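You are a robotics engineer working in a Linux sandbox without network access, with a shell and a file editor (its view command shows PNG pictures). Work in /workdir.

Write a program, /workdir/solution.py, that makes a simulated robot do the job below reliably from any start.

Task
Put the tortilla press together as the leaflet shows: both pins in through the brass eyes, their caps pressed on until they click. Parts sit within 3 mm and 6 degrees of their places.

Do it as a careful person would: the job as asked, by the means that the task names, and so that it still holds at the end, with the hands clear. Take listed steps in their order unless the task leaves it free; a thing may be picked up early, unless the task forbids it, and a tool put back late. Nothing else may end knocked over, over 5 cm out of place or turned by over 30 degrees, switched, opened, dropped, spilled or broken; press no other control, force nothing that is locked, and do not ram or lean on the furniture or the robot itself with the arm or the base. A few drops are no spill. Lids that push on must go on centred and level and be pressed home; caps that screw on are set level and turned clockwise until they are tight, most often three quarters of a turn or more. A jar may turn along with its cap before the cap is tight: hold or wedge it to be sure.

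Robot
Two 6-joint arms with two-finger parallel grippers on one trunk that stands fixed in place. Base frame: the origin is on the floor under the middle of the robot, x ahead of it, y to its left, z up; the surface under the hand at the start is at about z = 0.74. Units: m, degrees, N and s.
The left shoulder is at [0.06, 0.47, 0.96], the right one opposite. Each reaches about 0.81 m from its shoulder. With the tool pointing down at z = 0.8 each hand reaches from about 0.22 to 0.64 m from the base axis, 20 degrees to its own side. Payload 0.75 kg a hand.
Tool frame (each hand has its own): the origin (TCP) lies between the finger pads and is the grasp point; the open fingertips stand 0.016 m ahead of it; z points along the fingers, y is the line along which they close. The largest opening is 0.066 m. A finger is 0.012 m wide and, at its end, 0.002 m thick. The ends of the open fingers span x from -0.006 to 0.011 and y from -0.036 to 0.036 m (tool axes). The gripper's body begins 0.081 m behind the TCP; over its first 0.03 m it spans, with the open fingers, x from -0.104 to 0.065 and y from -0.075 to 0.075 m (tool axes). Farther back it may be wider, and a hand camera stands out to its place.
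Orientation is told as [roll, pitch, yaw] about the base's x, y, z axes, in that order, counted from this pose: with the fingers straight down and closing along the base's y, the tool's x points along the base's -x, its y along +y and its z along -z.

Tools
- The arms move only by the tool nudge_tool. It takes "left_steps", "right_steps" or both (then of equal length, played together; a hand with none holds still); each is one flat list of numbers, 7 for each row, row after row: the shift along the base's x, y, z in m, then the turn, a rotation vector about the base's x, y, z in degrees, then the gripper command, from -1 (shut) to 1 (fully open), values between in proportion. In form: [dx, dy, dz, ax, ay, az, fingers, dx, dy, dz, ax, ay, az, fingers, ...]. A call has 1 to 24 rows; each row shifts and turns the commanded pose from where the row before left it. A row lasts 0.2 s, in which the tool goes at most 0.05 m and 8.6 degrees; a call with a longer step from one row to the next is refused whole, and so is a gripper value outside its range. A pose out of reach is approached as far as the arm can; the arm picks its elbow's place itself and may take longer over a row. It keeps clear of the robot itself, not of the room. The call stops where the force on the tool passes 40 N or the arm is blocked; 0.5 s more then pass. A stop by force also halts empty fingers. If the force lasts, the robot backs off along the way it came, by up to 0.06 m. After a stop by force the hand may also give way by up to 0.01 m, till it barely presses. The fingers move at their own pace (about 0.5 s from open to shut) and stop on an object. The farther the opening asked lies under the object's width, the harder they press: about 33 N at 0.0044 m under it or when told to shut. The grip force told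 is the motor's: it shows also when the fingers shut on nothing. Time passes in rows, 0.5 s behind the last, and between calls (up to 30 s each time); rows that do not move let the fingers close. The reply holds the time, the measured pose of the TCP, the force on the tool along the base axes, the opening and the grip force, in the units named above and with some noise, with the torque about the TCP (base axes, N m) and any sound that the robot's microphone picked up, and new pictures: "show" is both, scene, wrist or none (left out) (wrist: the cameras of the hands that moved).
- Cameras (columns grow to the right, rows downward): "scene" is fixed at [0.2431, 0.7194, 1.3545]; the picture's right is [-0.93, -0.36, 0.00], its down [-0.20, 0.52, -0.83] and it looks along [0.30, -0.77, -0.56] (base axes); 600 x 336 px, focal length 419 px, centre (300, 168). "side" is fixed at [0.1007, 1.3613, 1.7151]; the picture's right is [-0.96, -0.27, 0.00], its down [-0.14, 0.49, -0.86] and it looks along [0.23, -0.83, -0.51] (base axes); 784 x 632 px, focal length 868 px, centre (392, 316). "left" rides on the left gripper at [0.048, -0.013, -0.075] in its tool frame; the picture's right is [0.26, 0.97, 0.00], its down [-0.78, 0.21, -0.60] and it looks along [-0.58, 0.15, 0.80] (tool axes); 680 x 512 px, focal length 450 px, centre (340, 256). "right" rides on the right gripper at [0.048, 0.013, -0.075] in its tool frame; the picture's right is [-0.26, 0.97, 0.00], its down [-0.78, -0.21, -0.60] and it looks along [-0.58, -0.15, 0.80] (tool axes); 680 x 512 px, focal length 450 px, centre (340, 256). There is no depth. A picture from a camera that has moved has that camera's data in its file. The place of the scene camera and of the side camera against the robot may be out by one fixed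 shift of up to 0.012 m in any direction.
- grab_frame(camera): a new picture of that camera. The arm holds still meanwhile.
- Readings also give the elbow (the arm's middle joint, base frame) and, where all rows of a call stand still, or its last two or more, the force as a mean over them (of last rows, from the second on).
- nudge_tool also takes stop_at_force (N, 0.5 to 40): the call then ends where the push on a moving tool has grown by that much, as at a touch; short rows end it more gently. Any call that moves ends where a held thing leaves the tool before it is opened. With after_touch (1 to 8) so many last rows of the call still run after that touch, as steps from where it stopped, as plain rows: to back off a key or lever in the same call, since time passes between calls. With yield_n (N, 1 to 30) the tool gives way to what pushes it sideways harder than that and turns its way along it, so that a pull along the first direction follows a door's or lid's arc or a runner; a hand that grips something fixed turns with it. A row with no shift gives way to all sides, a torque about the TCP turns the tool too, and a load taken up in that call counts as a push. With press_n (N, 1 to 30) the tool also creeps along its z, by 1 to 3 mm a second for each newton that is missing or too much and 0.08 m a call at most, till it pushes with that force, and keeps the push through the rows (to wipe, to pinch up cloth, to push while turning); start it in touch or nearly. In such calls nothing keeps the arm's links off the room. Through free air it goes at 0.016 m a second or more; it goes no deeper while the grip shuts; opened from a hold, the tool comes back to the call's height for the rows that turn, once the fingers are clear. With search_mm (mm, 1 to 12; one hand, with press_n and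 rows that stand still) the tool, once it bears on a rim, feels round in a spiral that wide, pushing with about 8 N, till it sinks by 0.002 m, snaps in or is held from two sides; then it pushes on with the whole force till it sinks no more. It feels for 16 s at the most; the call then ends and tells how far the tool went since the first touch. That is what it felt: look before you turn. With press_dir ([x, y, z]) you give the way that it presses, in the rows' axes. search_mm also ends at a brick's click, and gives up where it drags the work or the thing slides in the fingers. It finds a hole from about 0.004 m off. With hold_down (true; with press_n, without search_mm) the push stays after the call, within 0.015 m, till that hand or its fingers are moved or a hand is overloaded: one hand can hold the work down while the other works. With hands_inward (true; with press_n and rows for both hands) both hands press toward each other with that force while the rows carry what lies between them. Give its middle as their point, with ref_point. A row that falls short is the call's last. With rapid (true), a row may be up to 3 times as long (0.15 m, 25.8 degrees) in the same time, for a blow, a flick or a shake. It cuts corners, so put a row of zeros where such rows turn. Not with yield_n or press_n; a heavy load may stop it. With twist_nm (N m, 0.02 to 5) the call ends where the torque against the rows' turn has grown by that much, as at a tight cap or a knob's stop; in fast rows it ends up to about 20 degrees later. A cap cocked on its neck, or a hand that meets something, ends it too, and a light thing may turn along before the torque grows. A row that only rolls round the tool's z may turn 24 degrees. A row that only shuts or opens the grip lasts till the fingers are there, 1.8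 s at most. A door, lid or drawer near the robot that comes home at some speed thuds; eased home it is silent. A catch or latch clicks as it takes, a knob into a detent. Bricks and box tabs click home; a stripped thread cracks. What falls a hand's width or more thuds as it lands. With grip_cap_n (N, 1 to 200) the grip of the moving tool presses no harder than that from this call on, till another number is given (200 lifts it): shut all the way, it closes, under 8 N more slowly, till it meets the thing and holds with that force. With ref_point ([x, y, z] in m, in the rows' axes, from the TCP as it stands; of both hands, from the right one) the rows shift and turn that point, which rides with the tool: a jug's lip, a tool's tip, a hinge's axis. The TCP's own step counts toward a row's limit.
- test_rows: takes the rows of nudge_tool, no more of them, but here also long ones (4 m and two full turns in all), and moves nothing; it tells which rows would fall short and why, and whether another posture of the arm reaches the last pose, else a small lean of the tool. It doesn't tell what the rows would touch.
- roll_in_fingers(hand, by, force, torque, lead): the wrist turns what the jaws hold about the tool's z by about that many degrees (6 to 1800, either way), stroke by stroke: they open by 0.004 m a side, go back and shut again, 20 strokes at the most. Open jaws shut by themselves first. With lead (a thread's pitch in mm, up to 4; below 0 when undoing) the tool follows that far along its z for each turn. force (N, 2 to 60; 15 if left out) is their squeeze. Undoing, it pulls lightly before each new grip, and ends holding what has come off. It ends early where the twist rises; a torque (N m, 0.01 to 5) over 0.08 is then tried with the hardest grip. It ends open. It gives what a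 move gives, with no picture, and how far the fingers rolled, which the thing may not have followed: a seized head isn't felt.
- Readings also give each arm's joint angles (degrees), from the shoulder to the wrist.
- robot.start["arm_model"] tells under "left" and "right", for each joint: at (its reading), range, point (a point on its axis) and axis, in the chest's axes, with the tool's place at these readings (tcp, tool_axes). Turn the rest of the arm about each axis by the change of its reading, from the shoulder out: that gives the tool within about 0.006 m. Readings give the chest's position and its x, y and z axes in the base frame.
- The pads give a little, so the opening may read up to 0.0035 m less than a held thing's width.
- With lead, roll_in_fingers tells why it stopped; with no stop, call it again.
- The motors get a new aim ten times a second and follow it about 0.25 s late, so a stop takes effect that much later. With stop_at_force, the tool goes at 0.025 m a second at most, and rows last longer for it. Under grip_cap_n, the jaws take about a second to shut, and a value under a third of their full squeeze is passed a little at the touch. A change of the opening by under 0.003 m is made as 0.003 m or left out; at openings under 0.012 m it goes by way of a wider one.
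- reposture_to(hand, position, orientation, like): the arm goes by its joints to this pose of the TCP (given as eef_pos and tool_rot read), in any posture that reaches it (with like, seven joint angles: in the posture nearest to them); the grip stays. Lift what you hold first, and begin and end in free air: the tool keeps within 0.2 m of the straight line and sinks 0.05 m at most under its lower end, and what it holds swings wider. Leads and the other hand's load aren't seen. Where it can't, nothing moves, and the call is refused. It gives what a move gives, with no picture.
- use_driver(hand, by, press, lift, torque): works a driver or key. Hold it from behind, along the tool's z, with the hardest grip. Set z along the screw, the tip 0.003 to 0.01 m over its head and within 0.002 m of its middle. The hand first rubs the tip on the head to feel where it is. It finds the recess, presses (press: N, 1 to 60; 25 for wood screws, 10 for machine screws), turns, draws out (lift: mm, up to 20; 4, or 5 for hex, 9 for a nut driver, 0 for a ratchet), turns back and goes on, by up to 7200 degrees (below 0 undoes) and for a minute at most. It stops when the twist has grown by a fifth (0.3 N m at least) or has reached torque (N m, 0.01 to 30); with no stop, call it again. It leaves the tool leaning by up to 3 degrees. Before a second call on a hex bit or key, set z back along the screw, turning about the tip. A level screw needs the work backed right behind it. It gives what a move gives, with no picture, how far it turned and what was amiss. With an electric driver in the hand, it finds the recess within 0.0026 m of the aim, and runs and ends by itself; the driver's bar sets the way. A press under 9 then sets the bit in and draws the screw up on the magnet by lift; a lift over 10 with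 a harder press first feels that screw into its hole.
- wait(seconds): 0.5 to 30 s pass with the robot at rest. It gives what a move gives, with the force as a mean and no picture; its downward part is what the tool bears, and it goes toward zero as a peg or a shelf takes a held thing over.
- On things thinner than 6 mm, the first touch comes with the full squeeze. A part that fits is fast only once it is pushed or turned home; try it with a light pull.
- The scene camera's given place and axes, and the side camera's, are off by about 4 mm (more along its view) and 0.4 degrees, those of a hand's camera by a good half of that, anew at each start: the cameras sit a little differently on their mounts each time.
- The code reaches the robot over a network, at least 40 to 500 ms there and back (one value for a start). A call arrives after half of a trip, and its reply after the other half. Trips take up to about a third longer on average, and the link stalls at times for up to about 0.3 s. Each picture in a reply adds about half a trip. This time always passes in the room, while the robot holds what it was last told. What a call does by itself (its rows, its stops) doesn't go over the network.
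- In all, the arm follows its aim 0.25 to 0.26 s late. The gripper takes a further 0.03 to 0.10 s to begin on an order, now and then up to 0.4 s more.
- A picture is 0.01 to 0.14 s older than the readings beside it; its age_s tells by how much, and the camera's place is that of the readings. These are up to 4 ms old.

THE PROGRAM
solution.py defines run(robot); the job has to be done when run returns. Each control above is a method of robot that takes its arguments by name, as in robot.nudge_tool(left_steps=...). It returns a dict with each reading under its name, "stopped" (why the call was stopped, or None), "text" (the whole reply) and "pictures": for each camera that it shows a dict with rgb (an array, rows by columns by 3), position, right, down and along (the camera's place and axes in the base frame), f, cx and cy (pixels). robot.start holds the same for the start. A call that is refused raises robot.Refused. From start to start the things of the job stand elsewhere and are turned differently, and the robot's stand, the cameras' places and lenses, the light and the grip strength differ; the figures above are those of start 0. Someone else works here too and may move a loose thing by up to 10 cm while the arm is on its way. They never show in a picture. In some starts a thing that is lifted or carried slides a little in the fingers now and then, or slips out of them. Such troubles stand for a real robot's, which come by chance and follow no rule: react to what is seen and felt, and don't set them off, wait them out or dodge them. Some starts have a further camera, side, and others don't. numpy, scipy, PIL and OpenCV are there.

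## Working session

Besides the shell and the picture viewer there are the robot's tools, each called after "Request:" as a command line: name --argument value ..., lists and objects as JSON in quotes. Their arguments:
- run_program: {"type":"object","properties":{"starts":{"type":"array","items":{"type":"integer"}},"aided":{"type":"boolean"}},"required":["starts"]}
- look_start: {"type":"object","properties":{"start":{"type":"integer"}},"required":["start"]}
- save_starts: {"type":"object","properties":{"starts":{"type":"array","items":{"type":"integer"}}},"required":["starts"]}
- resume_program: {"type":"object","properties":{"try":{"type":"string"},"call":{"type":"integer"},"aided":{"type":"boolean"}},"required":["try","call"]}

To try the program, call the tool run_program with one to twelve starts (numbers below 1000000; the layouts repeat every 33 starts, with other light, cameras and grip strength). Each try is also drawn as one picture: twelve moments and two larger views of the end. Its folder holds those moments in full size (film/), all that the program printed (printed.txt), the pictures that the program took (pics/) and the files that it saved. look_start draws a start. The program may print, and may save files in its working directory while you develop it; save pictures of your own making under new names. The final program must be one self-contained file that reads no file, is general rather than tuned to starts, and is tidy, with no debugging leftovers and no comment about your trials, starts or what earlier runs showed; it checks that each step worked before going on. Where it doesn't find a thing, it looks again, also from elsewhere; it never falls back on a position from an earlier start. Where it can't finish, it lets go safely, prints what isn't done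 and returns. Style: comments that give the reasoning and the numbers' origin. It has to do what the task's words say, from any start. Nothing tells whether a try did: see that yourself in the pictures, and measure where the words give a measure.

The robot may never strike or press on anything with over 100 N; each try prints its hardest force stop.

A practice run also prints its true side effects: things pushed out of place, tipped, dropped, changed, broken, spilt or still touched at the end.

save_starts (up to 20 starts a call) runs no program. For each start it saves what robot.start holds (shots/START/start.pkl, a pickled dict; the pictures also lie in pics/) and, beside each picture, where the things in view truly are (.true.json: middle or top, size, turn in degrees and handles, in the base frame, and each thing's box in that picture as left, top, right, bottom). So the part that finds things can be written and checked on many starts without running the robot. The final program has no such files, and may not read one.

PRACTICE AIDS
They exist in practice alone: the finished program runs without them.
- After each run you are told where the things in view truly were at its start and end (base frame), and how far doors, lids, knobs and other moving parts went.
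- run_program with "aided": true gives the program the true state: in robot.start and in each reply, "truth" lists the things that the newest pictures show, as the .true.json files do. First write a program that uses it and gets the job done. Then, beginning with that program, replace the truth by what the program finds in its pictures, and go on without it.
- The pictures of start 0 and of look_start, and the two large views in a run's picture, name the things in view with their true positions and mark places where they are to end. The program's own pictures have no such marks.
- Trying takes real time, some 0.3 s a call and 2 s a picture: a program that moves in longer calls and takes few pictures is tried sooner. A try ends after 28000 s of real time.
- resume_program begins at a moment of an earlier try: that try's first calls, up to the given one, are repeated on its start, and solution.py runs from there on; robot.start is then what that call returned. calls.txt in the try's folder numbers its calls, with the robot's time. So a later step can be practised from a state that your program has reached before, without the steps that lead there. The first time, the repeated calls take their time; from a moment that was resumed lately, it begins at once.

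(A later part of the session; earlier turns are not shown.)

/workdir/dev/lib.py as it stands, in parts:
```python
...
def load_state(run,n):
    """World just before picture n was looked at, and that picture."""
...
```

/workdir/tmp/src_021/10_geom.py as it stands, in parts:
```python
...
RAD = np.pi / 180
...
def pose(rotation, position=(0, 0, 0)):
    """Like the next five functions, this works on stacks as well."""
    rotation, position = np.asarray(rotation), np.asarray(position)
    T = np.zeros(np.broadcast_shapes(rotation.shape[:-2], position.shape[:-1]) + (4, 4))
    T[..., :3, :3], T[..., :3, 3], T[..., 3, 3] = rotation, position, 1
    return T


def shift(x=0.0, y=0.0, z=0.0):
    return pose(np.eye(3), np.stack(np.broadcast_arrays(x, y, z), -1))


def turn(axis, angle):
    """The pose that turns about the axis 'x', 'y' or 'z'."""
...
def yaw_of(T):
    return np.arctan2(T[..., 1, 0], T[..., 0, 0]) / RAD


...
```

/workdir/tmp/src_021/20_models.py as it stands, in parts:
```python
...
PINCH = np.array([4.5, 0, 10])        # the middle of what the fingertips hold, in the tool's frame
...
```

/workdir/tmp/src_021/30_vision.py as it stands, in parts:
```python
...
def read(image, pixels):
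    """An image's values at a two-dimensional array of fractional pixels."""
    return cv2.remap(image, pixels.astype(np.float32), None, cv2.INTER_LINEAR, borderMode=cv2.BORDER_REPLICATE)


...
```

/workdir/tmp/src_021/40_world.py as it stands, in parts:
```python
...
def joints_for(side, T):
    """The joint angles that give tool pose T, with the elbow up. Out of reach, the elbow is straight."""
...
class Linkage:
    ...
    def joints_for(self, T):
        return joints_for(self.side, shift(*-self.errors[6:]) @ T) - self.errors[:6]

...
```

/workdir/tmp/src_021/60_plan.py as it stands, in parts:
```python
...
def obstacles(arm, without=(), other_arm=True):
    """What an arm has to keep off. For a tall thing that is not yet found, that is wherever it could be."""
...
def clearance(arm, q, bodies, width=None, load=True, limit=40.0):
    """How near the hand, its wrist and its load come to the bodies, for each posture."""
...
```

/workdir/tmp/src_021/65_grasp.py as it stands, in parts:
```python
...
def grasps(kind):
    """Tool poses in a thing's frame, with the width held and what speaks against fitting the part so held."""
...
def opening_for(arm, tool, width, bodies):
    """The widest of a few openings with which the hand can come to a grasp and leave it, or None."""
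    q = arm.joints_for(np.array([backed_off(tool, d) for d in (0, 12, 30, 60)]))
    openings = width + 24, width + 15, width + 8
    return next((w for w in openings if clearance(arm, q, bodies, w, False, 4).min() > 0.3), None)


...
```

View /workdir/tmp/m1.png

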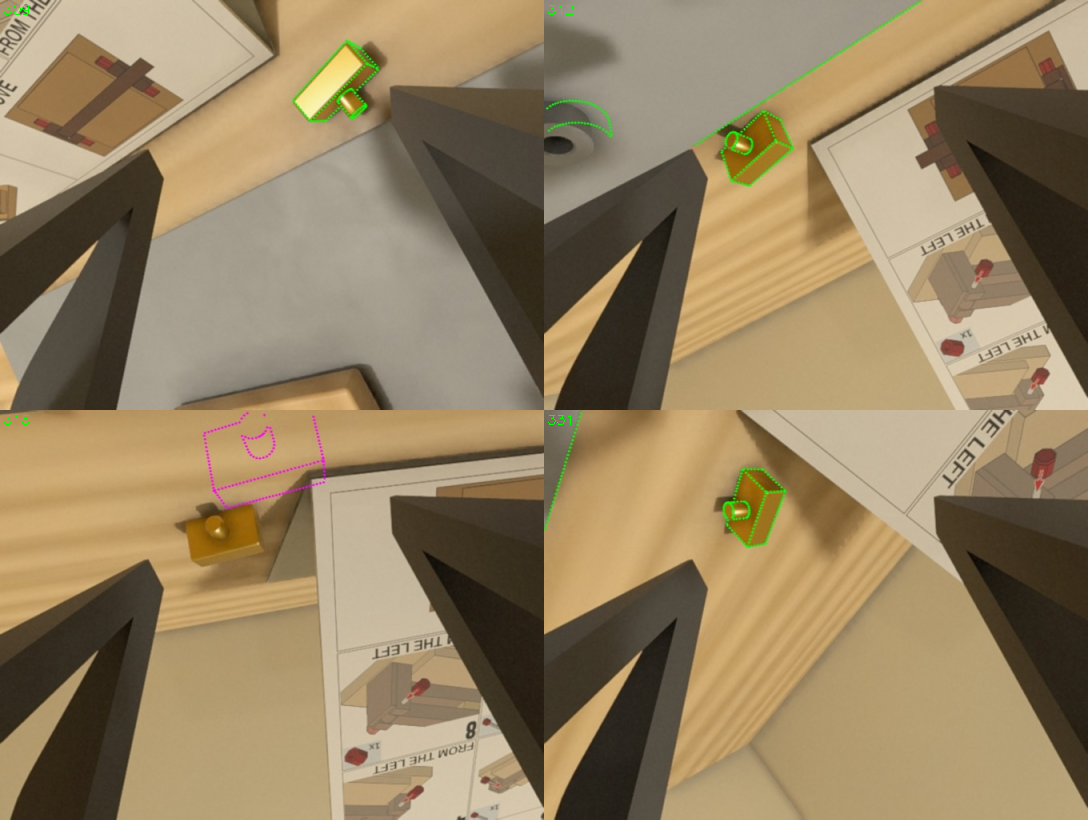

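```bash
cd /workdir && cat src/50_arm.py src/70_rig.py; cat dev/t_moved.py; cat dev/lib.py
```

```text
# -------------------------------------------------------------------------------------- arms

FLEX = spread_of(0.9, 0.2)              # what the joints' zeros leave unexplained of the tool's pose
# How the joints follow their commands, in degrees: what they sag, what they trail when they move, and
# what they give for each N m of load.
SAG = np.array([0, 0.9, 0.6, -0.1, 0.1, 0])
FRICTION = np.array([0.28, 0.62, 0.42, 0.1, 0.1, 0.22])
GIVE = np.array([0.7, 0.22, 0.35, 0.8, 0.42, 2.4])


def camera_pose(data):
    u, _, v = np.linalg.svd(np.c_[data["right"], data["down"], data["along"]])
    return pose(u @ v, np.multiply(data["position"], 1000))


class Arm:
    """One arm: where it is, what it holds, and how far its soft joints rest from their command."""

    def __init__(self, world, name, reply):
        self.world, self.name = world, name
        self.side = 1 if name == "right" else -1
        self.linkage = Linkage(world, self.side)
        self.tool = Frame(world, self.linkage, shift(), FLEX)
        mount = inverse(self.tool_reading(reply)) @ camera_pose(reply["pictures"][name])
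        self.camera = Camera(world, name, self.tool, mount, spread_of(2.5, 0.3))
        self.read(reply)
        self.command, self.lean, self.opening, self.held = self.joints, np.zeros(6), OPEN, None
        # A joint that has just moved rests at its command + sag - friction * its direction.
        self.lag = np.c_[SAG, FRICTION]
        self.lag_covariance = np.tile(np.diag([0.5, 0.08]) ** 2, (6, 1, 1))
        world.arms.append(self)

    def tool_reading(self, reply):
        R = Rotation.from_euler("xyz", reply[self.name + "_tool_rot"], degrees=True).as_matrix()
        return pose(R * (-1, 1, -1), np.multiply(reply[self.name + "_eef_pos"], 1000))

    def read(self, reply):
        self.width = 1000 * reply[self.name + "_gripper_width"]
        self.force = np.array(reply.get(self.name + "_mean force", reply[self.name + "_ft_force"]))
        # The tool's place is told more finely than the joints' angles are.
        joints = joints_for(self.side, self.tool_reading(reply))
        # What the links give under load changes with the posture.
        kept = np.exp(-length(joints - self.joints) / 60)
        self.tool.local = twist_pose(kept * twist_of(self.tool.local))
        self.world.recast(self.tool.rows, kept * self.tool.own_slopes())
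        self.tool.loosen(FLEX * np.sqrt(1 - kept ** 2))
        self.linkage.set(joints)

    @property
    def joints(self):
        return self.linkage.joints

    @property
    def fingers(self):
        return fingers(round(2 * max(self.width, 0)) / 2)

    @property
    def other(self):
        return next(arm for arm in self.world.arms if arm is not self)

    def joints_for(self, T):
        return self.linkage.joints_for(T @ inverse(self.tool.local))

    def line_to(self, goals):
        """Postures along the straight way to a tool pose, or to the first of several that has such a way."""
        for goal in np.reshape(goals, (-1, 4, 4)):
            shares = np.linspace(0, 1, int(length(difference(goal, self.tool.pose)) / 15) + 2)[1:]
            way = self.joints_for(np.array([between(self.tool.pose, goal, share) for share in shares]))
            if np.isfinite(strain(way, -8)).all() and abs(np.diff([self.joints, *way], axis=0)).max() < 40:
                return way
        raise Trouble(f"the {self.name} arm cannot go straight on")

    def bodies(self):
        return [(self.fingers + PALM, self.tool.pose), (FOREARM, self.linkage.fore), (UPPER_ARM, self.linkage.upper)]

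    def see_fingers(self, picture):
        """The fingers' outline tells how the camera sits on the hand."""
        T, H = self.tool.seen_from(self.camera)
        fit = Fit(picture, self.fingers[:2], T, H @ self.world.covariance @ H.T, [])
        if fit.quality > GOOD_FIT:
            self.world.absorb(self.tool, fit)

    def commands_for(self, path, push):
        """Commands that lead the joints along a path and build up the force `push` at the fingertips.

        A joint that need not move keeps its command.
        """
        J = (adjoint(shift(*-PINCH)) @ self.linkage.jacobian())[:3] / RAD / 1000
        leans = np.linspace(self.lean, GIVE * (push @ self.linkage.pose[:3, :3] @ J), len(path) + 1)
        commands, command, at = [], self.command - self.lean, self.joints
        self.heading = np.zeros(6)
        for q, self.lean in zip(path, leans[1:]):
            moving = abs(q - at) > 0.03
            self.heading = np.where(moving, np.sign(q - at), self.heading)
            command = np.where(moving, q - self.lag[:, 0] + self.lag[:, 1] * self.heading, command)
            at = np.where(moving, q, at)
            commands.append(command + self.lean)
        return commands

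    def learn_lag(self, before):
        """One small Kalman filter for each joint's sag and friction, fed after a move through free air."""
        travel = min(length(self.joints - before), 60)
        for j, P in enumerate(self.lag_covariance):
            P += np.diag([0.04 + 0.01 * travel, 0.01 + 0.001 * travel]) ** 2
            if self.heading[j]:
                h = np.array([1, -self.heading[j]])
                gain = P @ h / (h @ P @ h + 0.15 ** 2)
                self.lag[j] += gain * (self.joints[j] - self.command[j] - h @ self.lag[j])
                P -= np.outer(gain, h @ P)


# ------------------------------------------------------------------------------------ moving

class Trouble(Exception):
    """A step did not go as planned."""


PARKED = np.array([5.0, -28, 112, 0, 85, 0])        # high up on the arm's own side, clear of the work
NO_PUSH = np.zeros(3)


class Rig:
    """Moves the arms along joint paths, making up for their sag and friction."""

    def __init__(self, robot):
        self.robot, self.world = robot, World()
        self.arms = [Arm(self.world, name, robot.start) for name in ("left", "right")]
        self.clicked = False
        for arm in self.arms:
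            self.recommand(arm)
        self.follow({arm: [arm.joints + (0, -10, 4, 0, 0, 0), PARKED] for arm in self.arms})

    def take(self, reply):
        self.clicked |= any(sound in reply["text"].partition("heard:")[2] for sound in ("snap", "click"))
        for arm in self.arms:
            arm.read(reply)

    def recommand(self, arm):
        """The robot does not tell its commanded pose, so at the start and after a stop it is given a known one."""
        arm.command, arm.lean = arm.joints - arm.lag[:, 0], np.zeros(6)
        T = links(arm.side, arm.command)[2]
        angles = Rotation.from_matrix(T[:3, :3] * (-1, 1, -1)).as_euler("xyz", degrees=True)
        try:
            self.take(self.robot.reposture_to(hand=arm.name, position=list(T[:3, 3] / 1000), orientation=list(angles)))
        except self.robot.Refused:
            arm.lag_covariance[:, 0, 0] += 1

    def send(self, commands):
        """Plays each arm's joint commands, a row for each or as many as the limits of a row demand."""
        rows = {}
        for arm, path in commands.items():
            rows[arm] = [arm.command]
            for command in path:
                step = difference(*links(arm.side, [command, rows[arm][-1]])[2])
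                pieces = int(max(length(step[:3]) / 47, length(step[3:]) / 8.1)) + 1    # a row: 50 mm, 8.6 degrees
                rows[arm] += list(np.linspace(rows[arm][-1], command, pieces + 1)[1:])
        count = max(map(len, rows.values())) + 1        # two rows at rest give the force as a mean
        for first in range(0, count, 24):
            steps = {}
            for arm, path in rows.items():
                part = [path[min(i, len(path) - 1)] for i in range(first, min(first + 24, count) + 1)]
                tools, arm.command = links(arm.side, part)[2], part[-1]
                steps[arm.name + "_steps"] = [float(value) for a, b in zip(tools, tools[1:]) for value in
                                              (*difference(b, a) * spread_of(0.001, 1), 2 * arm.opening / OPEN - 1)]
            reply = self.robot.nudge_tool(**steps)
            self.take(reply)
            if reply["stopped"] or "out of reach" in reply["text"]:
                for arm in commands:
                    self.recommand(arm)
                raise Trouble(reply["stopped"] or "a pose was out of reach")

    def follow(self, ways, pace=40.0, pushes=None):
        """Leads arms through their postures, about `pace` mm to a row.

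        Arms that may touch something are given `pushes`, the forces they are to press with. What they
        then lag is the work's doing, so nothing is learnt from it.
        """
        commands, before = {}, {arm: arm.joints for arm in ways}
        for arm, way in ways.items():
            corners = [arm.joints, *way]
            path = np.vstack([np.linspace(a, b, int(travel(a, b) / 15) + 2) for a, b in zip(corners, corners[1:])])
            tools = links(arm.side, path)[2]
            moves = np.array([difference(b, a) for a, b in zip(tools, tools[1:])])
            rows = np.r_[0, np.cumsum(np.maximum(length(moves[:, :3]) / pace, length(moves[:, 3:]) / min(pace / 4, 7)))]
            # The first and last rows are short ones, so that nothing is jerked.
            shares = np.cumsum([0.4, *np.ones(int(rows[-1] + 0.2)), 0.4])
            wanted = np.array([np.interp(shares / shares[-1] * rows[-1], rows, angles) for angles in path.T]).T
            commands[arm] = arm.commands_for(wanted, pushes[arm] if pushes else NO_PUSH)
        self.send(commands)
        if not pushes:
            for arm in ways:
                arm.learn_lag(before[arm])

    def go(self, arm, postures):
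        """Takes the arm through free air to the first of the postures that it can get to."""
        for margin, goal in itertools.product((36, 20, 8), postures[:4]):
            way = route(arm, goal, margin)
            if way is not None:
                return self.follow({arm: way}, 24 if arm.held else 40)
        raise Trouble(f"the {arm.name} arm has no free way")

    def slide(self, arm, goal, pace=10.0, push=None):
        self.follow({arm: arm.line_to(goal)}, pace, None if push is None else {arm: push})

    def settle(self, arm, goal, tolerance, point=PINCH, along=Z):
        """Goes to a pose, again and again until a point of the hand is close enough, above all across `along`."""
        for _ in range(7):
            self.slide(arm, goal, 6)
            miss = apply(goal, point) - apply(arm.tool.pose, point)
            if length(miss - 0.5 * along * (miss @ along)) < tolerance:
                break

    def creep(self, arm, start, direction, distance, limit, step=2.5):
        """Advances from the pose `start` in short steps, pushing harder where it sticks, up to the limit in N.

        Returns how far it got.
        """
        gone, push = (arm.tool.pose - start)[:3, 3] @ direction, 0.0
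        for _ in range(int(2 * distance / step) + 16):
            self.slide(arm, shift(*direction * min(gone + step, distance + 1)) @ start, 2, direction * push)
            gained = (arm.tool.pose - start)[:3, 3] @ direction - gone
            gone += gained
            if gone > distance - 0.5 or (gained < 0.4 and push == limit):
                break
            # Sideways the arm yields 3 mm to the newton, so a push that moves it is changed only gently.
            push = np.clip(push + (1 + 0.4 * push if gained < 0.4 else 0.3 * (0.8 * step - gained)), 0, limit)
        self.world.base.jolt(0.08)
        return gone

    def squeeze(self, arm, brace, direction):
        """Presses two hands toward each other, harder and harder, and tells whether something clicked."""
        self.clicked = False
        for force in range(3, 31, 3):       # a push fit takes 6 to 24 N
            pushes = {arm: force * direction, brace: -force * direction}
            try:
                self.follow({arm: [arm.joints], brace: [brace.joints]}, 2, pushes)
            except Trouble:
                break
            if self.clicked:
                break
        self.relax(arm, brace)
        return self.clicked

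    def relax(self, *arms):
        """Takes all push off the arms, so that they do not spring when the fingers open."""
        for arm in arms:
            arm.lean = np.zeros(6)
        self.send({arm: np.linspace(arm.command, arm.joints - arm.lag[:, 0], 5)[1:] for arm in arms})

    def grip(self, arm, opening):
        arm.opening = min(opening, OPEN)
        self.send({arm: [arm.command] * 3})


import sys;args=sys.argv[1:];__name__='x'
exec(open('/workdir/dev/t_plan.py').read())
# plans for a thing that someone has moved: t_moved.py seed count [thing index] [least x]
rng=np.random.default_rng(int(args[0]));N=bad=tested=0;idx=int(args[2]) if args[2:] else 5;xmin=float(args[3]) if args[3:] else 0;t0=time.time();keep=[]
def setup(s,T):
    w=true_world(s);seats=seats_of(w);th=w.things[idx];goal,_,inway=working_place(w)
    for t in truth_of(s):
        if 'leaflet' in t['name']: w.leaflet.local=truepose(t)[1]
    if awkwardness(w.base.pose)>awkwardness(goal)+1.5:
        w.base.local=goal
        for t in inway: t.known=t is th
    for seat in seats:
        if th in seat.things: break
        [t for t in seat.things if not t.parent][0].restart(seat.host,seat.poses[0],np.zeros(6))
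        w.plate.known=True
    if T is not None: th.local=T
    return w,th,seat
while N<int(args[1]) and time.time()-t0<520:
    s=rng.integers(33);w,th,seat=setup(s,None);c=apply(th.pose,th.middle);a=rng.uniform(0,360)*RAD;d=rng.uniform(40,100)
    T=shift(d*np.cos(a),d*np.sin(a))@twist_pose([0,0,0,0,0,rng.uniform(-30,30)],c)@th.pose;l=apply(inverse(w.board.pose)@T,th.middle)
    if l[1]<-150: continue
    T=shift(z=(BOARD if abs(l[0])<340 and l[1]<165 else TABLE)-apply(T,th.skin)[:,2].min())@T
    if gap(apply(T,th.skin),w.bodies([th,w.board])+[(w.board.solids[1:],w.board.pose)])<12 or gap(apply(T,th.skin),[w.board.body])<-1: continue
    if apply(inverse(w.leaflet.pose)@T,th.middle)[1]>-100 and abs(apply(inverse(w.leaflet.pose)@T,th.middle)[0])<211: continue
    th.local=T;N+=1
    if T[0,3]<xmin: continue
    tr=Tr(w,th,seat);tested+=1
    if not np.isfinite(tr.cost): bad+=1;keep.append((s,T));print(s,apply(T,th.middle).round(),'y-axis %.0f'%(yaw_of(T@turn('z',90))),'up',T[2,:3].round(),'r=%.0f'%min(length(apply(T,th.middle)-(60,k*470,960)) for k in(1,-1)),'near %.0f'%gap(apply(T,th.skin),w.bodies([th,w.board])),flush=True)
print(N,tested,bad);pickle.dump(keep,open(f'tmp/bad{args[0]}.pkl','wb'))
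import sys,pickle,json,glob,time,os
sys.path[:0]=['/workdir','/workdir/dev']
from mont import mont
for _f in sorted(glob.glob('/workdir/src/[1-8]*.py')): exec(compile(open(_f).read(),_f,'exec'))
np.set_printoptions(suppress=True,linewidth=200,precision=2)
def truth_of(s):
    th={}
    for f in glob.glob(f'/workdir/shots/{s%33}/pics/*.true.json'):
        for t in json.load(open(f))['things']: th[t['name'],tuple(t['centre'])]=t
    return list(th.values())
def truepose(t):
    n=t['name'];c=np.array(t['centre'])*1e3;z0=t['foot_top_z'][0]*1e3;Y=turn('z',t['yaw'])
    if n=='press base': return 'base',shift(c[0],c[1],z0)@Y
    if n=='top plate': return 'plate',shift(c[0],c[1],z0)@Y@shift(y=88)
    if n=='walnut lever': return 'lever',shift(*c)@Y@shift(y=-118.5)
    if n=='brass wear block': return 'block',shift(*c)@Y@turn('y',t['tilt'])@shift(z=-2)
    if n=='red-headed pivot pin': return 'pin',shift(*c)@turn('z',t['yaw']-172-90)@shift(37)
    if n=='red pin cap': return 'cap',shift(*c)@turn('z',t['yaw']-175-90)
    if n=='grey prep board': return 'board',shift(c[0],c[1],740)@Y
    if n=='press leaflet': return 'leaflet',shift(c[0],c[1],740)@Y
    return None,None
def err_of(th,truth):
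    c=[T for k,T in map(truepose,truth) if k==th.kind]
    if not c: return None
    T=min(c,key=lambda T:length(apply(T,th.middle)-apply(th.pose,th.middle)))
    ax={'pin':0,'cap':0,'block':2}.get(th.kind,1)
    return apply(th.pose,th.middle)-apply(T,th.middle),angle_between(T[:3,ax],th.pose[:3,ax])
def draw(world,pic,z=1,g=.7):
    im=cv2.resize((255*(np.clip(pic.rgb[:,:,::-1],0,255)/255.)**g).astype(np.uint8),None,fx=z,fy=z,interpolation=cv2.INTER_CUBIC)
    back=inverse(pic.camera.pose);B=[(s,back@T) for s,T in world.bodies()+[(a.fingers[:2],a.tool.pose) for a in world.arms]]
    for i,(S,T) in enumerate(B):
        o=Outline(pic,S,T,B[:i]+B[i+1:])
        for p in pic.project(apply(T,o.points)): cv2.circle(im,tuple((((p+.5)*z-.5)*8).round().astype(int)),6,(0,255,0) if i%2 else (255,255,0),-1,cv2.LINE_AA,3)
    return im
def load_state(run,n):
    """World just before picture n was looked at, and that picture."""
    d=pickle.load(open(f'/workdir/runs/{run}/w{n:03d}.pkl','rb'));w=World()
    for m in d['members'][len(w.members):]:
        cls=Linkage if 'errors' in m else Camera if 'grey' in m else Frame
        o=cls.__new__(cls);o.world=w;w.members.append(o)
    res=lambda v:w.members[v[1]] if isinstance(v,tuple) and v[0]=='M' else v
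    for o,m in zip(w.members,d['members']): vars(o).update({k:res(v) for k,v in m.items()})
    for m in d['arms']:
        a=Arm.__new__(Arm);a.world=w;vars(a).update({k:res(v) for k,v in m.items()});w.arms.append(a)
    w.covariance=d['cov']
    for t in w.things:
        if len(t.votes)!=len(t.lookalikes): t.votes=np.zeros(1)
    return w,load_pic(w,run,n)
def load_pic(w,run,n):
    f=sorted([f for f in glob.glob(f'/workdir/runs/{run}/pics/*.png') if '/000_' not in f],key=lambda f:int(os.path.basename(f).split('_')[0]))[pics_of(run).index(n)];name=f.split('_')[-1][:-4];data=json.load(open(f[:-3]+'json'))
    data['rgb']=cv2.imread(f)[:,:,::-1];p=Picture([m for m in w.members if getattr(m,'name','')==name][0],data);p.n=n
    return p
def pics_of(run): return sorted(int(os.path.basename(f)[1:-4]) for f in glob.glob(f'/workdir/runs/{run}/w*.pkl'))
def zoom(fit,size=400,box=None):
    pic=fit.picture;o=Outline(pic,fit.solids,fit.pose,fit.others,spacing=4);px,_=o.motion(fit.pose);off,ev=o.match(px,1.5);g=ev*np.exp(-(off/1.6)**2)
    c=(px.min(0)+px.max(0))/2;z=size/((px.max(0)-px.min(0)).max()+14)
    if box: c=np.array(box[:2]);z=size/box[2]
    M=np.array([[z,0,size/2-z*c[0]],[0,z,size/2-z*c[1]]]);im=cv2.warpAffine((255*(np.clip(pic.rgb[:,:,::-1],0,255)/255)**.65).astype(np.uint8),M,(size,size),flags=cv2.INTER_CUBIC)
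    for p,e in zip(px,g): cv2.circle(im,tuple((M@np.r_[p,1]*8).round().astype(int)),10,(int(255*(1-e)),int(255*e),0),-1,cv2.LINE_AA,3)
    return im
```

```bash
cd /workdir && cat src/20_models.py; cat dev/t_fallen.py; cat dev/res.py
```

```text
# ------------------------------------------------------------------------------------ models
# The sizes are the kit's and the robot's own, measured on close pictures.

TABLE, BOARD = 740.0, 752.0
HINGE = shift(0, 104, 52)             # the two bores in the base's frame; the brass eyes are at +x
FULCRUM = shift(0, -100, 93.2)
PLATE_SEAT = HINGE @ shift(z=-28)
SOCKET = shift(0, -53.5, 40)          # the peg hole in the top plate's frame
CHEEK = 31.0                          # a fork's outer faces, from its middle
TIP = -84.0                           # a pin's tip, from the middle of its head


def fork(bore, half, wall, wall_top):
    y, z = at = bore[1:3, 3]
    return [box(WALNUT, (13, CHEEK), (y - half, y + half), (24, z + half), 1),
            box(WALNUT, (-CHEEK, -13), (y - half, y + half), (24, z + half), 1),
            box(WALNUT, (-CHEEK, CHEEK), wall, (24, wall_top), 1),
            rod(BRASS, "x", (CHEEK, CHEEK + 0.3), 11.6, at, mark=True), hole("x", CHEEK + 0.3, 1, 4.8, at),
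            hole("x", 13, -1, 4.6, at), hole("x", -13, 1, 4.6, at), hole("x", -CHEEK, -1, 4.6, at)]


MODELS = {
    # The board carries a ring for the block and a rest for each pin.
    "board": [box(GREY, (-340, 340), (-165, 165), (0, 12), 2), rod(GREY, "z", (12, 24), 12, (230, 115)),
              box(GREY, (233, 241), (18, 42), (12, 18)), box(GREY, (233, 241), (-57, -33), (12, 18))],
    "leaflet": [box(PAPER, (-211, 211), (-95.5, -94), (0, 268), top=((-211, 211), (51.5, 53)))],
    "base": [box(WOOD, (-90, 90), (-125, 125), (2, 24), 2), *fork(HINGE, 12, (116.3, 124.5), 60),
             *fork(FULCRUM, 13, (-122, -113.5), 101.4), box(WALNUT, (-13, 13), (-113, -87), (24, 80.2), 1)],
    # The top plate's origin lies under its bore, the lever's in its bore.
    "plate": [box(WOOD, (-85, 85), (-188, -19), (0, 16), 2), box(WALNUT, (-12, 12), (-178, 0), (16, 40), 1.2),
              rod(WALNUT, "x", (-12, 12), 11.8, (0, 28)), hole("x", 12, 1, 4.5, (0, 28)),
              hole("x", -12, -1, 4.5, (0, 28)), hole("z", 40, 1, 5.2, SOCKET[:2, 3])],
    "lever": [box(WALNUT, (-12, 12), (7.5, 250), (-13, 13), 3.2), rod(WALNUT, "x", (-12, 12), 12.9),
              hole("x", 12, 1, 4.7), hole("x", -12, -1, 4.7)],
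    "block": [box(BRASS, (-12, 12), (-20, 20), (0, 16), 1.6), rod(BRASS, "z", (-11.5, 0), 4.8)],
    "pin": [rod(RED, "x", (-10, 8), 10, sides=8), rod(RED, "x", (8, 10), 10, sides=8, end_radius=8.3),
            rod(STEEL, "x", (-10, TIP + 2.5), 4), rod(STEEL, "x", (TIP + 2.5, TIP), 4, end_radius=2.5)],
    "cap": [rod(RED, "x", (-8, 10), 10, sides=8), rod(RED, "x", (-8, -10), 10, sides=8, end_radius=8),
            hole("x", 10, 1, 4.2)],
}

TABLE_TOP = [box(WOOD, (-900, 900), (-195, 600), (-100, 0))]        # in the board's frame

# The ways a thing can lie on a level surface, the commonest first.
RESTS = {
    "board": [shift()], "leaflet": [shift()], "base": [shift()], "plate": [shift()],
    "lever": [shift(z=13), shift(z=12) @ turn("y", 90)],
    "block": [shift(z=12), shift(z=12) @ turn("y", 90), shift(z=20) @ turn("x", 90),
              shift(z=12.4) @ turn("x", 38), shift(z=16) @ turn("x", 180)],
    "pin": [shift(z=10), shift(z=10.9) @ turn("y", -4.8)],
    "cap": [shift(z=10), shift(z=10) @ turn("y", 90), shift(z=10) @ turn("y", -90)],
}


def propped(kind, T):
    return shift(z=-apply(T, skin_of(MODELS[kind]))[:, 2].min()) @ T


# After a fall, a long thing may also lean on something.
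LEANING = {"plate": [turn(axis, angle) for angle in (15, -15, 32, -32) for axis in "xy"],
           "lever": [turn("x", angle) @ turn("y", roll) for angle in (14, 30) for roll in (0, 45)],
           "pin": [turn("y", angle) for angle in (20, -25, 45, -50)]}
POSTURES = {kind: rests + [propped(kind, T) for T in LEANING.get(kind, ())] for kind, rests in RESTS.items()}

# Turned end for end, or rolled on its side, a thing may have nearly the same outline; only its holes
# tell. The turns are so numbered that doing two of them gives their numbers' exclusive or.
LOOKALIKES = {"cap": turn("z", [0, 180]), "plate": shift(y=[0, -207]) @ turn("z", [0, 180]),
              "lever": shift(y=[0, 237.1, 0, 237.1]) @ turn("z", [0, 180, 0, 180]) @ turn("y", [0, 0, 90, 90])}

# Where a thing is gripped: the point, the line along which the fingers close, the width there, and
# how far beyond the point there is room for the fingers. Long things are taken near their centre of mass.
GRIPS = {
    "base": [(shift(x, y, z), width, 12) for x in (-21, 21) for y, z, width in ((-104.5, 85, 35), (108.2, 52, 32.5))],
    "plate": [(shift(0, -99, 28) @ turn("z", 90), 24, 12)],
    "lever": [*((shift(y=y) @ turn("z", 90), 24, 13) for y in (118, 88, 148)),
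              (shift(y=108) @ turn("y", 90) @ turn("z", 90), 26, 3)],
    "block": [(shift(z=8) @ turn("z", 90), 24, 8), (shift(z=8), 40, 8),
              *((shift(0, y, 8) @ turn("x", 90), 16, 8) for y in (-13.5, 13.5))],
    "pin": [(turn("x", roll) @ turn("z", 180), 20, 10) for roll in range(0, 180, 45)],
    "cap": [*((turn("x", roll), 20, 10) for roll in range(0, 180, 45)), (turn("z", 90), 20, 10)],
}

OPEN = 66.0
PINCH = np.array([4.5, 0, 10])        # the middle of what the fingertips hold, in the tool's frame

# The hand behind the fingers, with 5 mm to spare.
PALM = [box(ROBOT, (-27, 27), (-80, 80), (-107, -76)), rod(ROBOT, "z", (-220, -107), 38, sides=8),
        box(ROBOT, (-109, -50), (-27, 27), (-145, -83)), box(ROBOT, (-50, -22), (-23, 23), (-140, -105)),
        box(ROBOT, (27, 70), (-31, 31), (-107, -67))]


@functools.lru_cache(maxsize=None)
def fingers(width):
    """Two tapering fingers, which pinch at their tips, and the knuckles behind them."""
    def span(side, inner, outer):
        return side * (width / 2 + inner), side * (width / 2 + outer)
    return ([box(ROBOT, (-0.45, 9.5), span(side, 0.1, 2), (16.1, -45), top=((-22, 22), span(side, 6, 28.1)))
             for side in (-1, 1)] +
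            [box(ROBOT, (-23, 27), span(side, 5, 30), (-81, -45)) for side in (-1, 1)])


exec(open('/workdir/dev/lib.py').read())
# replays the search after each forced drop, picture by picture
import re
KEY={'plate':'top plate','lever':'lever','pin':'pivot pin','cap':'pin cap','block':'block'}
for arg in sys.argv[1:]:
    run,_,kinds=arg.partition(':');run=run.replace('_','_start');L=open(f'runs/{run}/trace.txt').read().split('\n')
    for i,l in enumerate(L):
        if 'FORCED DROP' not in l: continue
        n0,kind=int(l.split()[0]),l.split()[3];at=np.array(re.findall(r'\[(.*?)\]',l)[0].split(),float)
        if kinds and kind not in kinds: continue
        end=next((int(x.split()[0]) for x in L[i+2:] if ' pick' in x or 'TROUBLE' in x),10**6);out=[]
        ns=[n for n in pics_of(run) if n0<n<=end][:9]
        w,_=load_state(run,ns[0]);idx=[k for k,t in enumerate(w.things) if t.kind==kind and not t.known]
        if not idx: continue
        for n in ns[1:]:
            w,p=load_state(run,n);t=w.things[idx[0]];t.attach(None);t.known,t.fallen=False,True;t.lookalikes=LOOKALIKES.get(kind,shift([0]));t.votes=np.zeros(len(t.lookalikes))
            if not t.small: t.lost_at,t.range=at,180
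            ps=[load_pic(w,run,ns[0]),p] if p.camera.name=='side' else [p]
            for q in ps: q.camera.balance(q)
            w.observe(ps,w.things[:5]);t0=time.time();ok=w.find(t,ps);dt=time.time()-t0
            tr=[x for m in ns for x in pickle.load(open(f'runs/{run}/t{m:03d}.pkl','rb')) if KEY[kind] in x['name']]
            x=min(tr,key=lambda x:length(np.array(x['centre'])*1e3-apply(t.pose,t.middle))) if tr else None
            out.append('%d%s:'%(n,p.camera.name[0])+(('%.0fmm/%.0f° q%s'%(length(np.array(x['centre'])*1e3-apply(t.pose,t.middle)),0 if t.small else wrap(yaw_of(t.pose@turn('z',90))-90-x['yaw']),','.join('%d'%(100*f.quality) for f in t.fits)) if x else '?') if ok else '-')+' %.0fs'%dt)
        print(run,kind,' | '.join(out),flush=True)
# res.py run n [extra code]: builds a solution that carries on from picture n of that run
import sys,base64,subprocess,zlib
run,n=sys.argv[1],int(sys.argv[2]);extra=sys.argv[3] if len(sys.argv)>3 else 'pass'
blob=base64.b64encode(zlib.compress(open(f'/workdir/runs/{run}/w{n:03d}.pkl','rb').read())).decode()
open('/workdir/tmp/x_res.py','w').write(f'''
import base64,zlib
def _init(job,robot):
    d=pickle.loads(zlib.decompress(base64.b64decode("{blob}")));w=World()
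    for m in d['members'][len(w.members):]:
        cls=Linkage if 'errors' in m else Camera if 'grey' in m else Frame
        o=cls.__new__(cls);o.world=w;w.members.append(o)
    res=lambda v:w.members[v[1]] if isinstance(v,tuple) and v[0]=='M' else v
    for o,m in zip(w.members,d['members']): vars(o).update({{k:res(v) for k,v in m.items()}})
    for m in d['arms']:
        a=Arm.__new__(Arm);a.world=w;vars(a).update({{k:res(v) for k,v in m.items()}});w.arms.append(a)
    for t in w.things:
        if len(t.votes)!=len(t.lookalikes): t.votes=np.zeros(1)
    w.covariance=d['cov'];job.robot,job.world,job.arms,job.clicked=robot,w,w.arms,False
    job.fixed=[m for m in w.members if getattr(m,'name','') in('scene','side')]
    job.earlier=[m for m in w.members if getattr(m,'name','')=='earlier'][0];job.seats=seats_of(w)
    for s in job.seats: s.part=next((t for t in s.things if t.parent is s.host and s.holds(t)),None)
    _S['job']=job
    {extra}
Job.__init__=_init
''')
subprocess.run(['python3','/workdir/dev/build.py','/workdir/dev/trace.py','/workdir/dev/x_1.py','/workdir/tmp/x_res.py'],check=True)
```

```bash
cd /workdir && cat > tmp/t1.py <<'E'
exec(open('/workdir/dev/lib.py').read())
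w,p=load_state('021_start122',334)
th=w.block;print(th.pose.round(2),th.known);arm=w.arms[1]
print('leaflet',w.leaflet.pose[:3,3],yaw_of(w.leaflet.pose),'board',w.board.pose[:3,3])
tools,widths,fit=grasps('block')
for lean in (0,-12,12,-24,24,-36,36):
    S=shift(*PINCH)@shift(z=-20*abs(np.sin(lean*RAD)))@turn('x',lean)@shift(*-PINCH)
    T=th.pose@tools@S
    q=arm.joints_for(T);ok=np.isfinite(q).all(1)&(abs((th.pose@tools)[:,2,1])<.3)&(T[:,2,2]<0)
    bodies=obstacles(arm,other_arm=False)
    for i in np.nonzero(ok)[0]:
        if q[i,2]>5: print(lean,widths[i],T[i,:3,2].round(2),q[i].round(),opening_for(arm,T[i],widths[i],bodies),clearance(arm,q[i],bodies,widths[i]+8,False).round(1))
E
OMP_NUM_THREADS=1 python3 tmp/t1.py | head -80; grep -n "def joints_for" -A32 src/10_geom.py src/40_world.py | head -90
```

```text
[[   0.     -0.26    0.97  769.7 ]
 [   0.      0.97    0.26 -163.3 ]
 [  -1.     -0.      0.    751.76]
 [   0.      0.      0.      1.  ]] True
leaflet [850.24  88.7  740.31] -93.59143384977774 board [513.32  49.45 740.86]
0 40 [-0.97 -0.26 -0.  ] [ 22.  91.  11.  27. 165.  31.] None -17.2
0 40 [-0.97 -0.26 -0.  ] [  22.   91.   11.   28.  165. -147.] 64 1.1
0 40 [ 0.96  0.26 -0.13] [  27.   88.   27. -148.   19.  153.] None -43.3
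0 40 [ 0.96  0.26 -0.13] [  27.   90.   25. -147.   19.  -27.] None -88.9
0 40 [ 0.93  0.25 -0.26] [  27.   84.   30. -130.   13.  136.] None -31.6
0 40 [ 0.93  0.25 -0.26] [  27.   85.   30. -132.   13.  -41.] None -73.9
0 40 [ 0.89  0.24 -0.38] [ 27.  83.  27. -76.   9.  82.] None -18.9
0 40 [ 0.89  0.24 -0.38] [ 27.  83.  29. -86.   9. -88.] None -57.3
0 40 [ 0.84  0.23 -0.5 ] [ 27.  88.  11. -26.  21.  32.] None -5.4
0 40 [ 0.84  0.23 -0.5 ] [  27.   85.   19.  -32.   17. -141.] None -39.4
0 40 [ 0.77  0.21 -0.61] [ 26.  86.  11. -17.  30.  24.] None -2.8
0 40 [ 0.77  0.21 -0.61] [  26.   87.   11.  -18.   30. -156.] None -19.3
0 40 [ 0.68  0.19 -0.7 ] [ 26.  84.  11. -12.  39.  19.] 64 8.5
0 40 [ 0.68  0.19 -0.7 ] [  26.   85.   11.  -13.   39. -160.] None -2.2
0 40 [ 0.59  0.16 -0.79] [26. 82. 11. -9. 48. 17.] 64 9.2
0 40 [ 0.59  0.16 -0.79] [  26.   83.   11.   -9.   48. -163.] 64 9.0
0 40 [ 0.49  0.13 -0.86] [25. 81. 11. -7. 57. 15.] 64 9.2
0 40 [ 0.49  0.13 -0.86] [  25.   81.   11.   -7.   57. -165.] 64 9.4
0 40 [ 0.37  0.1  -0.92] [25. 80. 11. -5. 65. 14.] 64 6.7
0 40 [ 0.37  0.1  -0.92] [  25.   80.   11.   -5.   65. -166.] 64 6.4
0 40 [ 0.25  0.07 -0.97] [25. 79. 11. -4. 74. 13.] None -4.1
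0 40 [ 0.25  0.07 -0.97] [  25.   79.   11.   -4.   73. -167.] None -3.8
0 40 [ 0.13  0.03 -0.99] [24. 79. 11. -2. 81. 12.] None -4.1
0 40 [ 0.13  0.03 -0.99] [  24.   79.   11.   -2.   81. -168.] None -3.8
0 40 [ 0.  0. -1.] [24. 79. 11. -1. 89. 12.] None -3.8
0 40 [ 0.  0. -1.] [  24.   79.   11.   -1.   89. -168.] None -3.7
0 40 [-0.12 -0.03 -0.99] [24. 79. 11. -0. 96. 12.] None -4.1
0 40 [-0.12 -0.03 -0.99] [  24.   79.   11.   -0.   96. -168.] None -4.3
0 40 [-0.25 -0.07 -0.97] [ 23.  79.  11.   1. 103.  12.] None -3.4
0 40 [-0.25 -0.07 -0.97] [  23.   79.   11.    1.  103. -168.] None -4.0
0 40 [-0.37 -0.1  -0.93] [ 23.  80.  11.   2. 110.  12.] None -1.1
0 40 [-0.37 -0.1  -0.93] [  23.   80.   11.    2.  110. -168.] None -2.2
0 40 [-0.48 -0.13 -0.87] [ 23.  81.  11.   3. 116.  12.] 64 0.3
0 40 [-0.48 -0.13 -0.87] [  23.   80.   11.    3.  117. -168.] None -2.2
0 40 [-0.58 -0.16 -0.8 ] [ 23.  82.  11.   4. 123.  12.] 64 8.1
0 40 [-0.58 -0.16 -0.8 ] [  23.   81.   11.    4.  123. -168.] 64 6.0
0 40 [-0.68 -0.18 -0.71] [ 23.  83.  11.   5. 129.  13.] 64 8.5
0 40 [-0.68 -0.18 -0.71] [  23.   82.   11.    5.  130. -167.] 64 12.4
0 40 [-0.76 -0.21 -0.61] [ 22.  84.  11.   7. 135.  14.] None -2.3
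0 40 [-0.76 -0.21 -0.61] [  23.   84.   11.    7.  136. -166.] 64 10.6
0 40 [-0.83 -0.23 -0.5 ] [ 22.  85.  11.   9. 142.  15.] None -3.7
0 40 [-0.83 -0.23 -0.5 ] [  22.   85.   11.    9.  142. -165.] 64 3.9
0 40 [-0.89 -0.24 -0.39] [ 22.  87.  11.  11. 148.  17.] None -6.7
0 40 [-0.89 -0.24 -0.39] [  22.   86.   11.   11.  148. -163.] None -1.4
0 40 [-0.93 -0.25 -0.26] [ 22.  88.  11.  14. 153.  19.] None -12.1
0 40 [-0.93 -0.25 -0.26] [  22.   88.   11.   14.  154. -160.] 64 1.2
0 40 [-0.96 -0.26 -0.13] [ 22.  90.  11.  19. 159.  23.] None -15.6
0 40 [-0.96 -0.26 -0.13] [  22.   89.   11.   19.  160. -156.] None -0.6
0 16 [-0.26  0.97 -0.  ] [ 8. 94. 11. 87. 96. 78.] None -49.2
0 16 [-0.26  0.97 -0.  ] [   8.   94.   11.   87.   96. -101.] None -3.9
0 16 [ 0.  0. -1.] [ 23.  79.  11.  -1.  89. 101.] None -3.7
0 16 [ 0.  0. -1.] [ 23.  79.  11.  -1.  89. -79.] None -3.7
0 16 [-0.03  0.13 -0.99] [21. 79. 11.  6. 88. 99.] None -3.9
0 16 [-0.03  0.13 -0.99] [ 21.  79.  11.   6.  88. -81.] None -4.1
0 16 [-0.06  0.25 -0.97] [19. 79. 11. 14. 87. 96.] None -3.5
0 16 [-0.06  0.25 -0.97] [ 19.  79.  11.  14.  87. -83.] None -4.0
0 16 [-0.1   0.37 -0.92] [17. 80. 11. 21. 87. 94.] None -2.1
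0 16 [-0.1   0.37 -0.92] [ 17.  80.  11.  21.  87. -85.] None -2.9
0 16 [-0.13  0.48 -0.87] [15. 81. 11. 29. 87. 92.] None 0.1
0 16 [-0.13  0.48 -0.87] [ 15.  81.  11.  29.  87. -87.] None -0.8
0 16 [-0.16  0.59 -0.79] [13. 82. 11. 36. 87. 90.] 40 3.1
0 16 [-0.16  0.59 -0.79] [ 14.  82.  11.  36.  87. -90.] 40 1.9
0 16 [-0.18  0.68 -0.71] [12. 84. 11. 44. 88. 87.] 40 3.4
0 16 [-0.18  0.68 -0.71] [ 12.  83.  11.  44.  88. -92.] 40 4.8
0 16 [-0.21  0.77 -0.61] [10. 85. 11. 51. 89. 85.] None -2.1
0 16 [-0.21  0.77 -0.61] [ 11.  85.  11.  51.  89. -94.] 40 3.1
0 16 [-0.23  0.84 -0.5 ] [ 9. 87. 11. 58. 90. 84.] None -15.3
0 16 [-0.23  0.84 -0.5 ] [ 10.  86.  11.  58.  90. -96.] None 3.1
0 16 [-0.24  0.89 -0.38] [ 8. 89. 11. 65. 91. 82.] None -26.9
0 16 [-0.24  0.89 -0.38] [  9.  88.  11.  65.  91. -98.] None -2.6
0 16 [-0.25  0.93 -0.26] [ 8. 91. 11. 72. 93. 80.] None -36.5
0 16 [-0.25  0.93 -0.26] [  8.  90.  11.  73.  93. -99.] None -3.5
0 16 [-0.26  0.96 -0.13] [ 8. 92. 11. 80. 95. 79.] None -44.0
0 16 [-0.26  0.96 -0.13] [   8.   92.   11.   80.   95. -100.] None -1.1
0 16 [ 0.26 -0.96 -0.13] [ 39.  91.  11. -78. 110. 109.] None -3.8
src/40_world.py:11:def joints_for(side, T):
src/40_world.py-12-    """The joint angles that give tool pose T, with the elbow up. Out of reach, the elbow is straight."""
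src/40_world.py-13-    wrist = T[..., :3, 3] - 199.7 * T[..., :3, 2] - (60, -470 * side, 960)
src/40_world.py-14-    reach, upper, crook = length(wrist), np.hypot(59.55, 300), np.arctan2(59.55, 300)
src/40_world.py-15-    swing = np.arctan2(wrist[..., 1], wrist[..., 0])
src/40_world.py-16-    bend = np.arccos(np.clip((reach ** 2 - upper ** 2 - 300 ** 2) / (600 * upper), -1, 1))
src/40_world.py-17-    lean = np.arccos(wrist[..., 2] / reach) - np.arctan2(300 * np.sin(bend), upper + 300 * np.cos(bend))
src/40_world.py-18-    R = inverse(turn("z", swing / RAD) @ turn("y", (lean + bend) / RAD)) @ T
src/40_world.py-19-    return np.stack([side * swing, lean - crook, bend + crook, side * np.arctan2(R[..., 1, 2], R[..., 0, 2]),
src/40_world.py-20-                     np.arccos(np.clip(R[..., 2, 2], -1, 1)), side * np.arctan2(R[..., 2, 1], -R[..., 2, 0])], -1) / RAD
src/40_world.py-21-
src/40_world.py-22-
src/40_world.py-23-def spread_of(distance, angle):
src/40_world.py-24-    return np.repeat([distance, angle], 3).astype(float)
src/40_world.py-25-
src/40_world.py-26-
src/40_world.py-27-UPPER_ARM = [box(ROBOT, (-25, 25), (-25, 25), (0, 270)), box(ROBOT, (-25, 90), (-45, 45), (250, 330))]
src/40_world.py-28-FOREARM = [box(ROBOT, (-22, 22), (-25, 25), (0, 200)), box(ROBOT, (-28, 28), (-55, 55), (190, 320))]
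src/40_world.py-29-
src/40_world.py-30-
src/40_world.py-31-class Linkage:
src/40_world.py-32-    """Where an arm's tool is, going by its joints. Each joint's zero and the arm's foot are a little off."""
src/40_world.py-33-
src/40_world.py-34-    def __init__(self, world, side):
src/40_world.py-35-        self.world, self.side = world, side
src/40_world.py-36-        self.joints, self.errors = np.zeros(6), np.zeros(9)
src/40_world.py-37-        # Together these spreads make the 2 to 6 degrees by which the tool's reading is said to be off.
src/40_world.py-38-        self.rows = world.enlist(self, (1.2, 1.0, 1.2, 3.2, 3.0, 3.2, 6, 6, 6))
src/40_world.py-39-
src/40_world.py-40-    def links(self, q):
src/40_world.py-41-        return [shift(*self.errors[6:]) @ T for T in links(self.side, q + self.errors[:6])]
src/40_world.py-42-
src/40_world.py:43:    def joints_for(self, T):
src/40_world.py-44-        return joints_for(self.side, shift(*-self.errors[6:]) @ T) - self.errors[:6]
src/40_world.py-45-
src/40_world.py-46-    def set(self, joints):
src/40_world.py-47-        self.joints = joints
src/40_world.py-48-        self.upper, self.fore, self.pose = self.links(joints)
src/40_world.py-49-
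src/40_world.py-50-    def jacobian(self):
src/40_world.py-51-        """The tool's twist, in its own frame, for a degree of each joint."""
src/40_world.py-52-        moved = inverse(self.pose) @ self.links(self.joints + 1e-3 * np.eye(6))[2]
src/40_world.py-53-        return np.c_[moved[:, :3, 3], moved[:, (2, 0, 1), (1, 2, 0)] / RAD].T / 1e-3
src/40_world.py-54-
src/40_world.py-55-    def slopes(self):
src/40_world.py-56-        J = np.zeros((6, len(self.world.covariance)))
src/40_world.py-57-        J[:, self.rows] = np.c_[self.jacobian(), np.r_[self.pose[:3, :3].T, np.zeros((3, 3))]]
src/40_world.py-58-        return J
src/40_world.py-59-
src/40_world.py-60-    def correct(self, step):
src/40_world.py-61-        self.errors = self.errors + step
src/40_world.py-62-        self.set(self.joints)
src/40_world.py-63-
src/40_world.py-64-
src/40_world.py-65-class Frame:
src/40_world.py-66-    """A pose that is being estimated: `local` in its parent's frame, or in the room's if it has no parent."""
src/40_world.py-67-
src/40_world.py-68-    def __init__(self, world, parent, local, spread):
src/40_world.py-69-        self.world, self.parent, self.local = world, parent, local
src/40_world.py-70-        self.rows = world.enlist(self, spread)
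src/40_world.py-71-
src/40_world.py-72-    @property
src/40_world.py-73-    def pose(self):
src/40_world.py-74-        return self.parent.pose @ self.local if self.parent else self.local
src/40_world.py-75-Traceback (most recent call last):
  File "/workdir/tmp/t1.py", line 12, in <module>
    if q[i,2]>5: print(lean,widths[i],T[i,:3,2].round(2),q[i].round(),opening_for(arm,T[i],widths[i],bodies),clearance(arm,q[i],bodies,widths[i]+8,False).round(1))
                 ~~~~~^^^^^^^^^^^^^^^^^^^^^^^^^^^^^^^^^^^^^^^^^^^^^^^^^^^^^^^^^^^^^^^^^^^^^^^^^^^^^^^^^^^^^^^^^^^^^^^^^^^^^^^^^^^^^^^^^^^^^^^^^^^^^^^^^^^^^^^^^^^^^
BrokenPipeError: [Errno 32] Broken pipe
```

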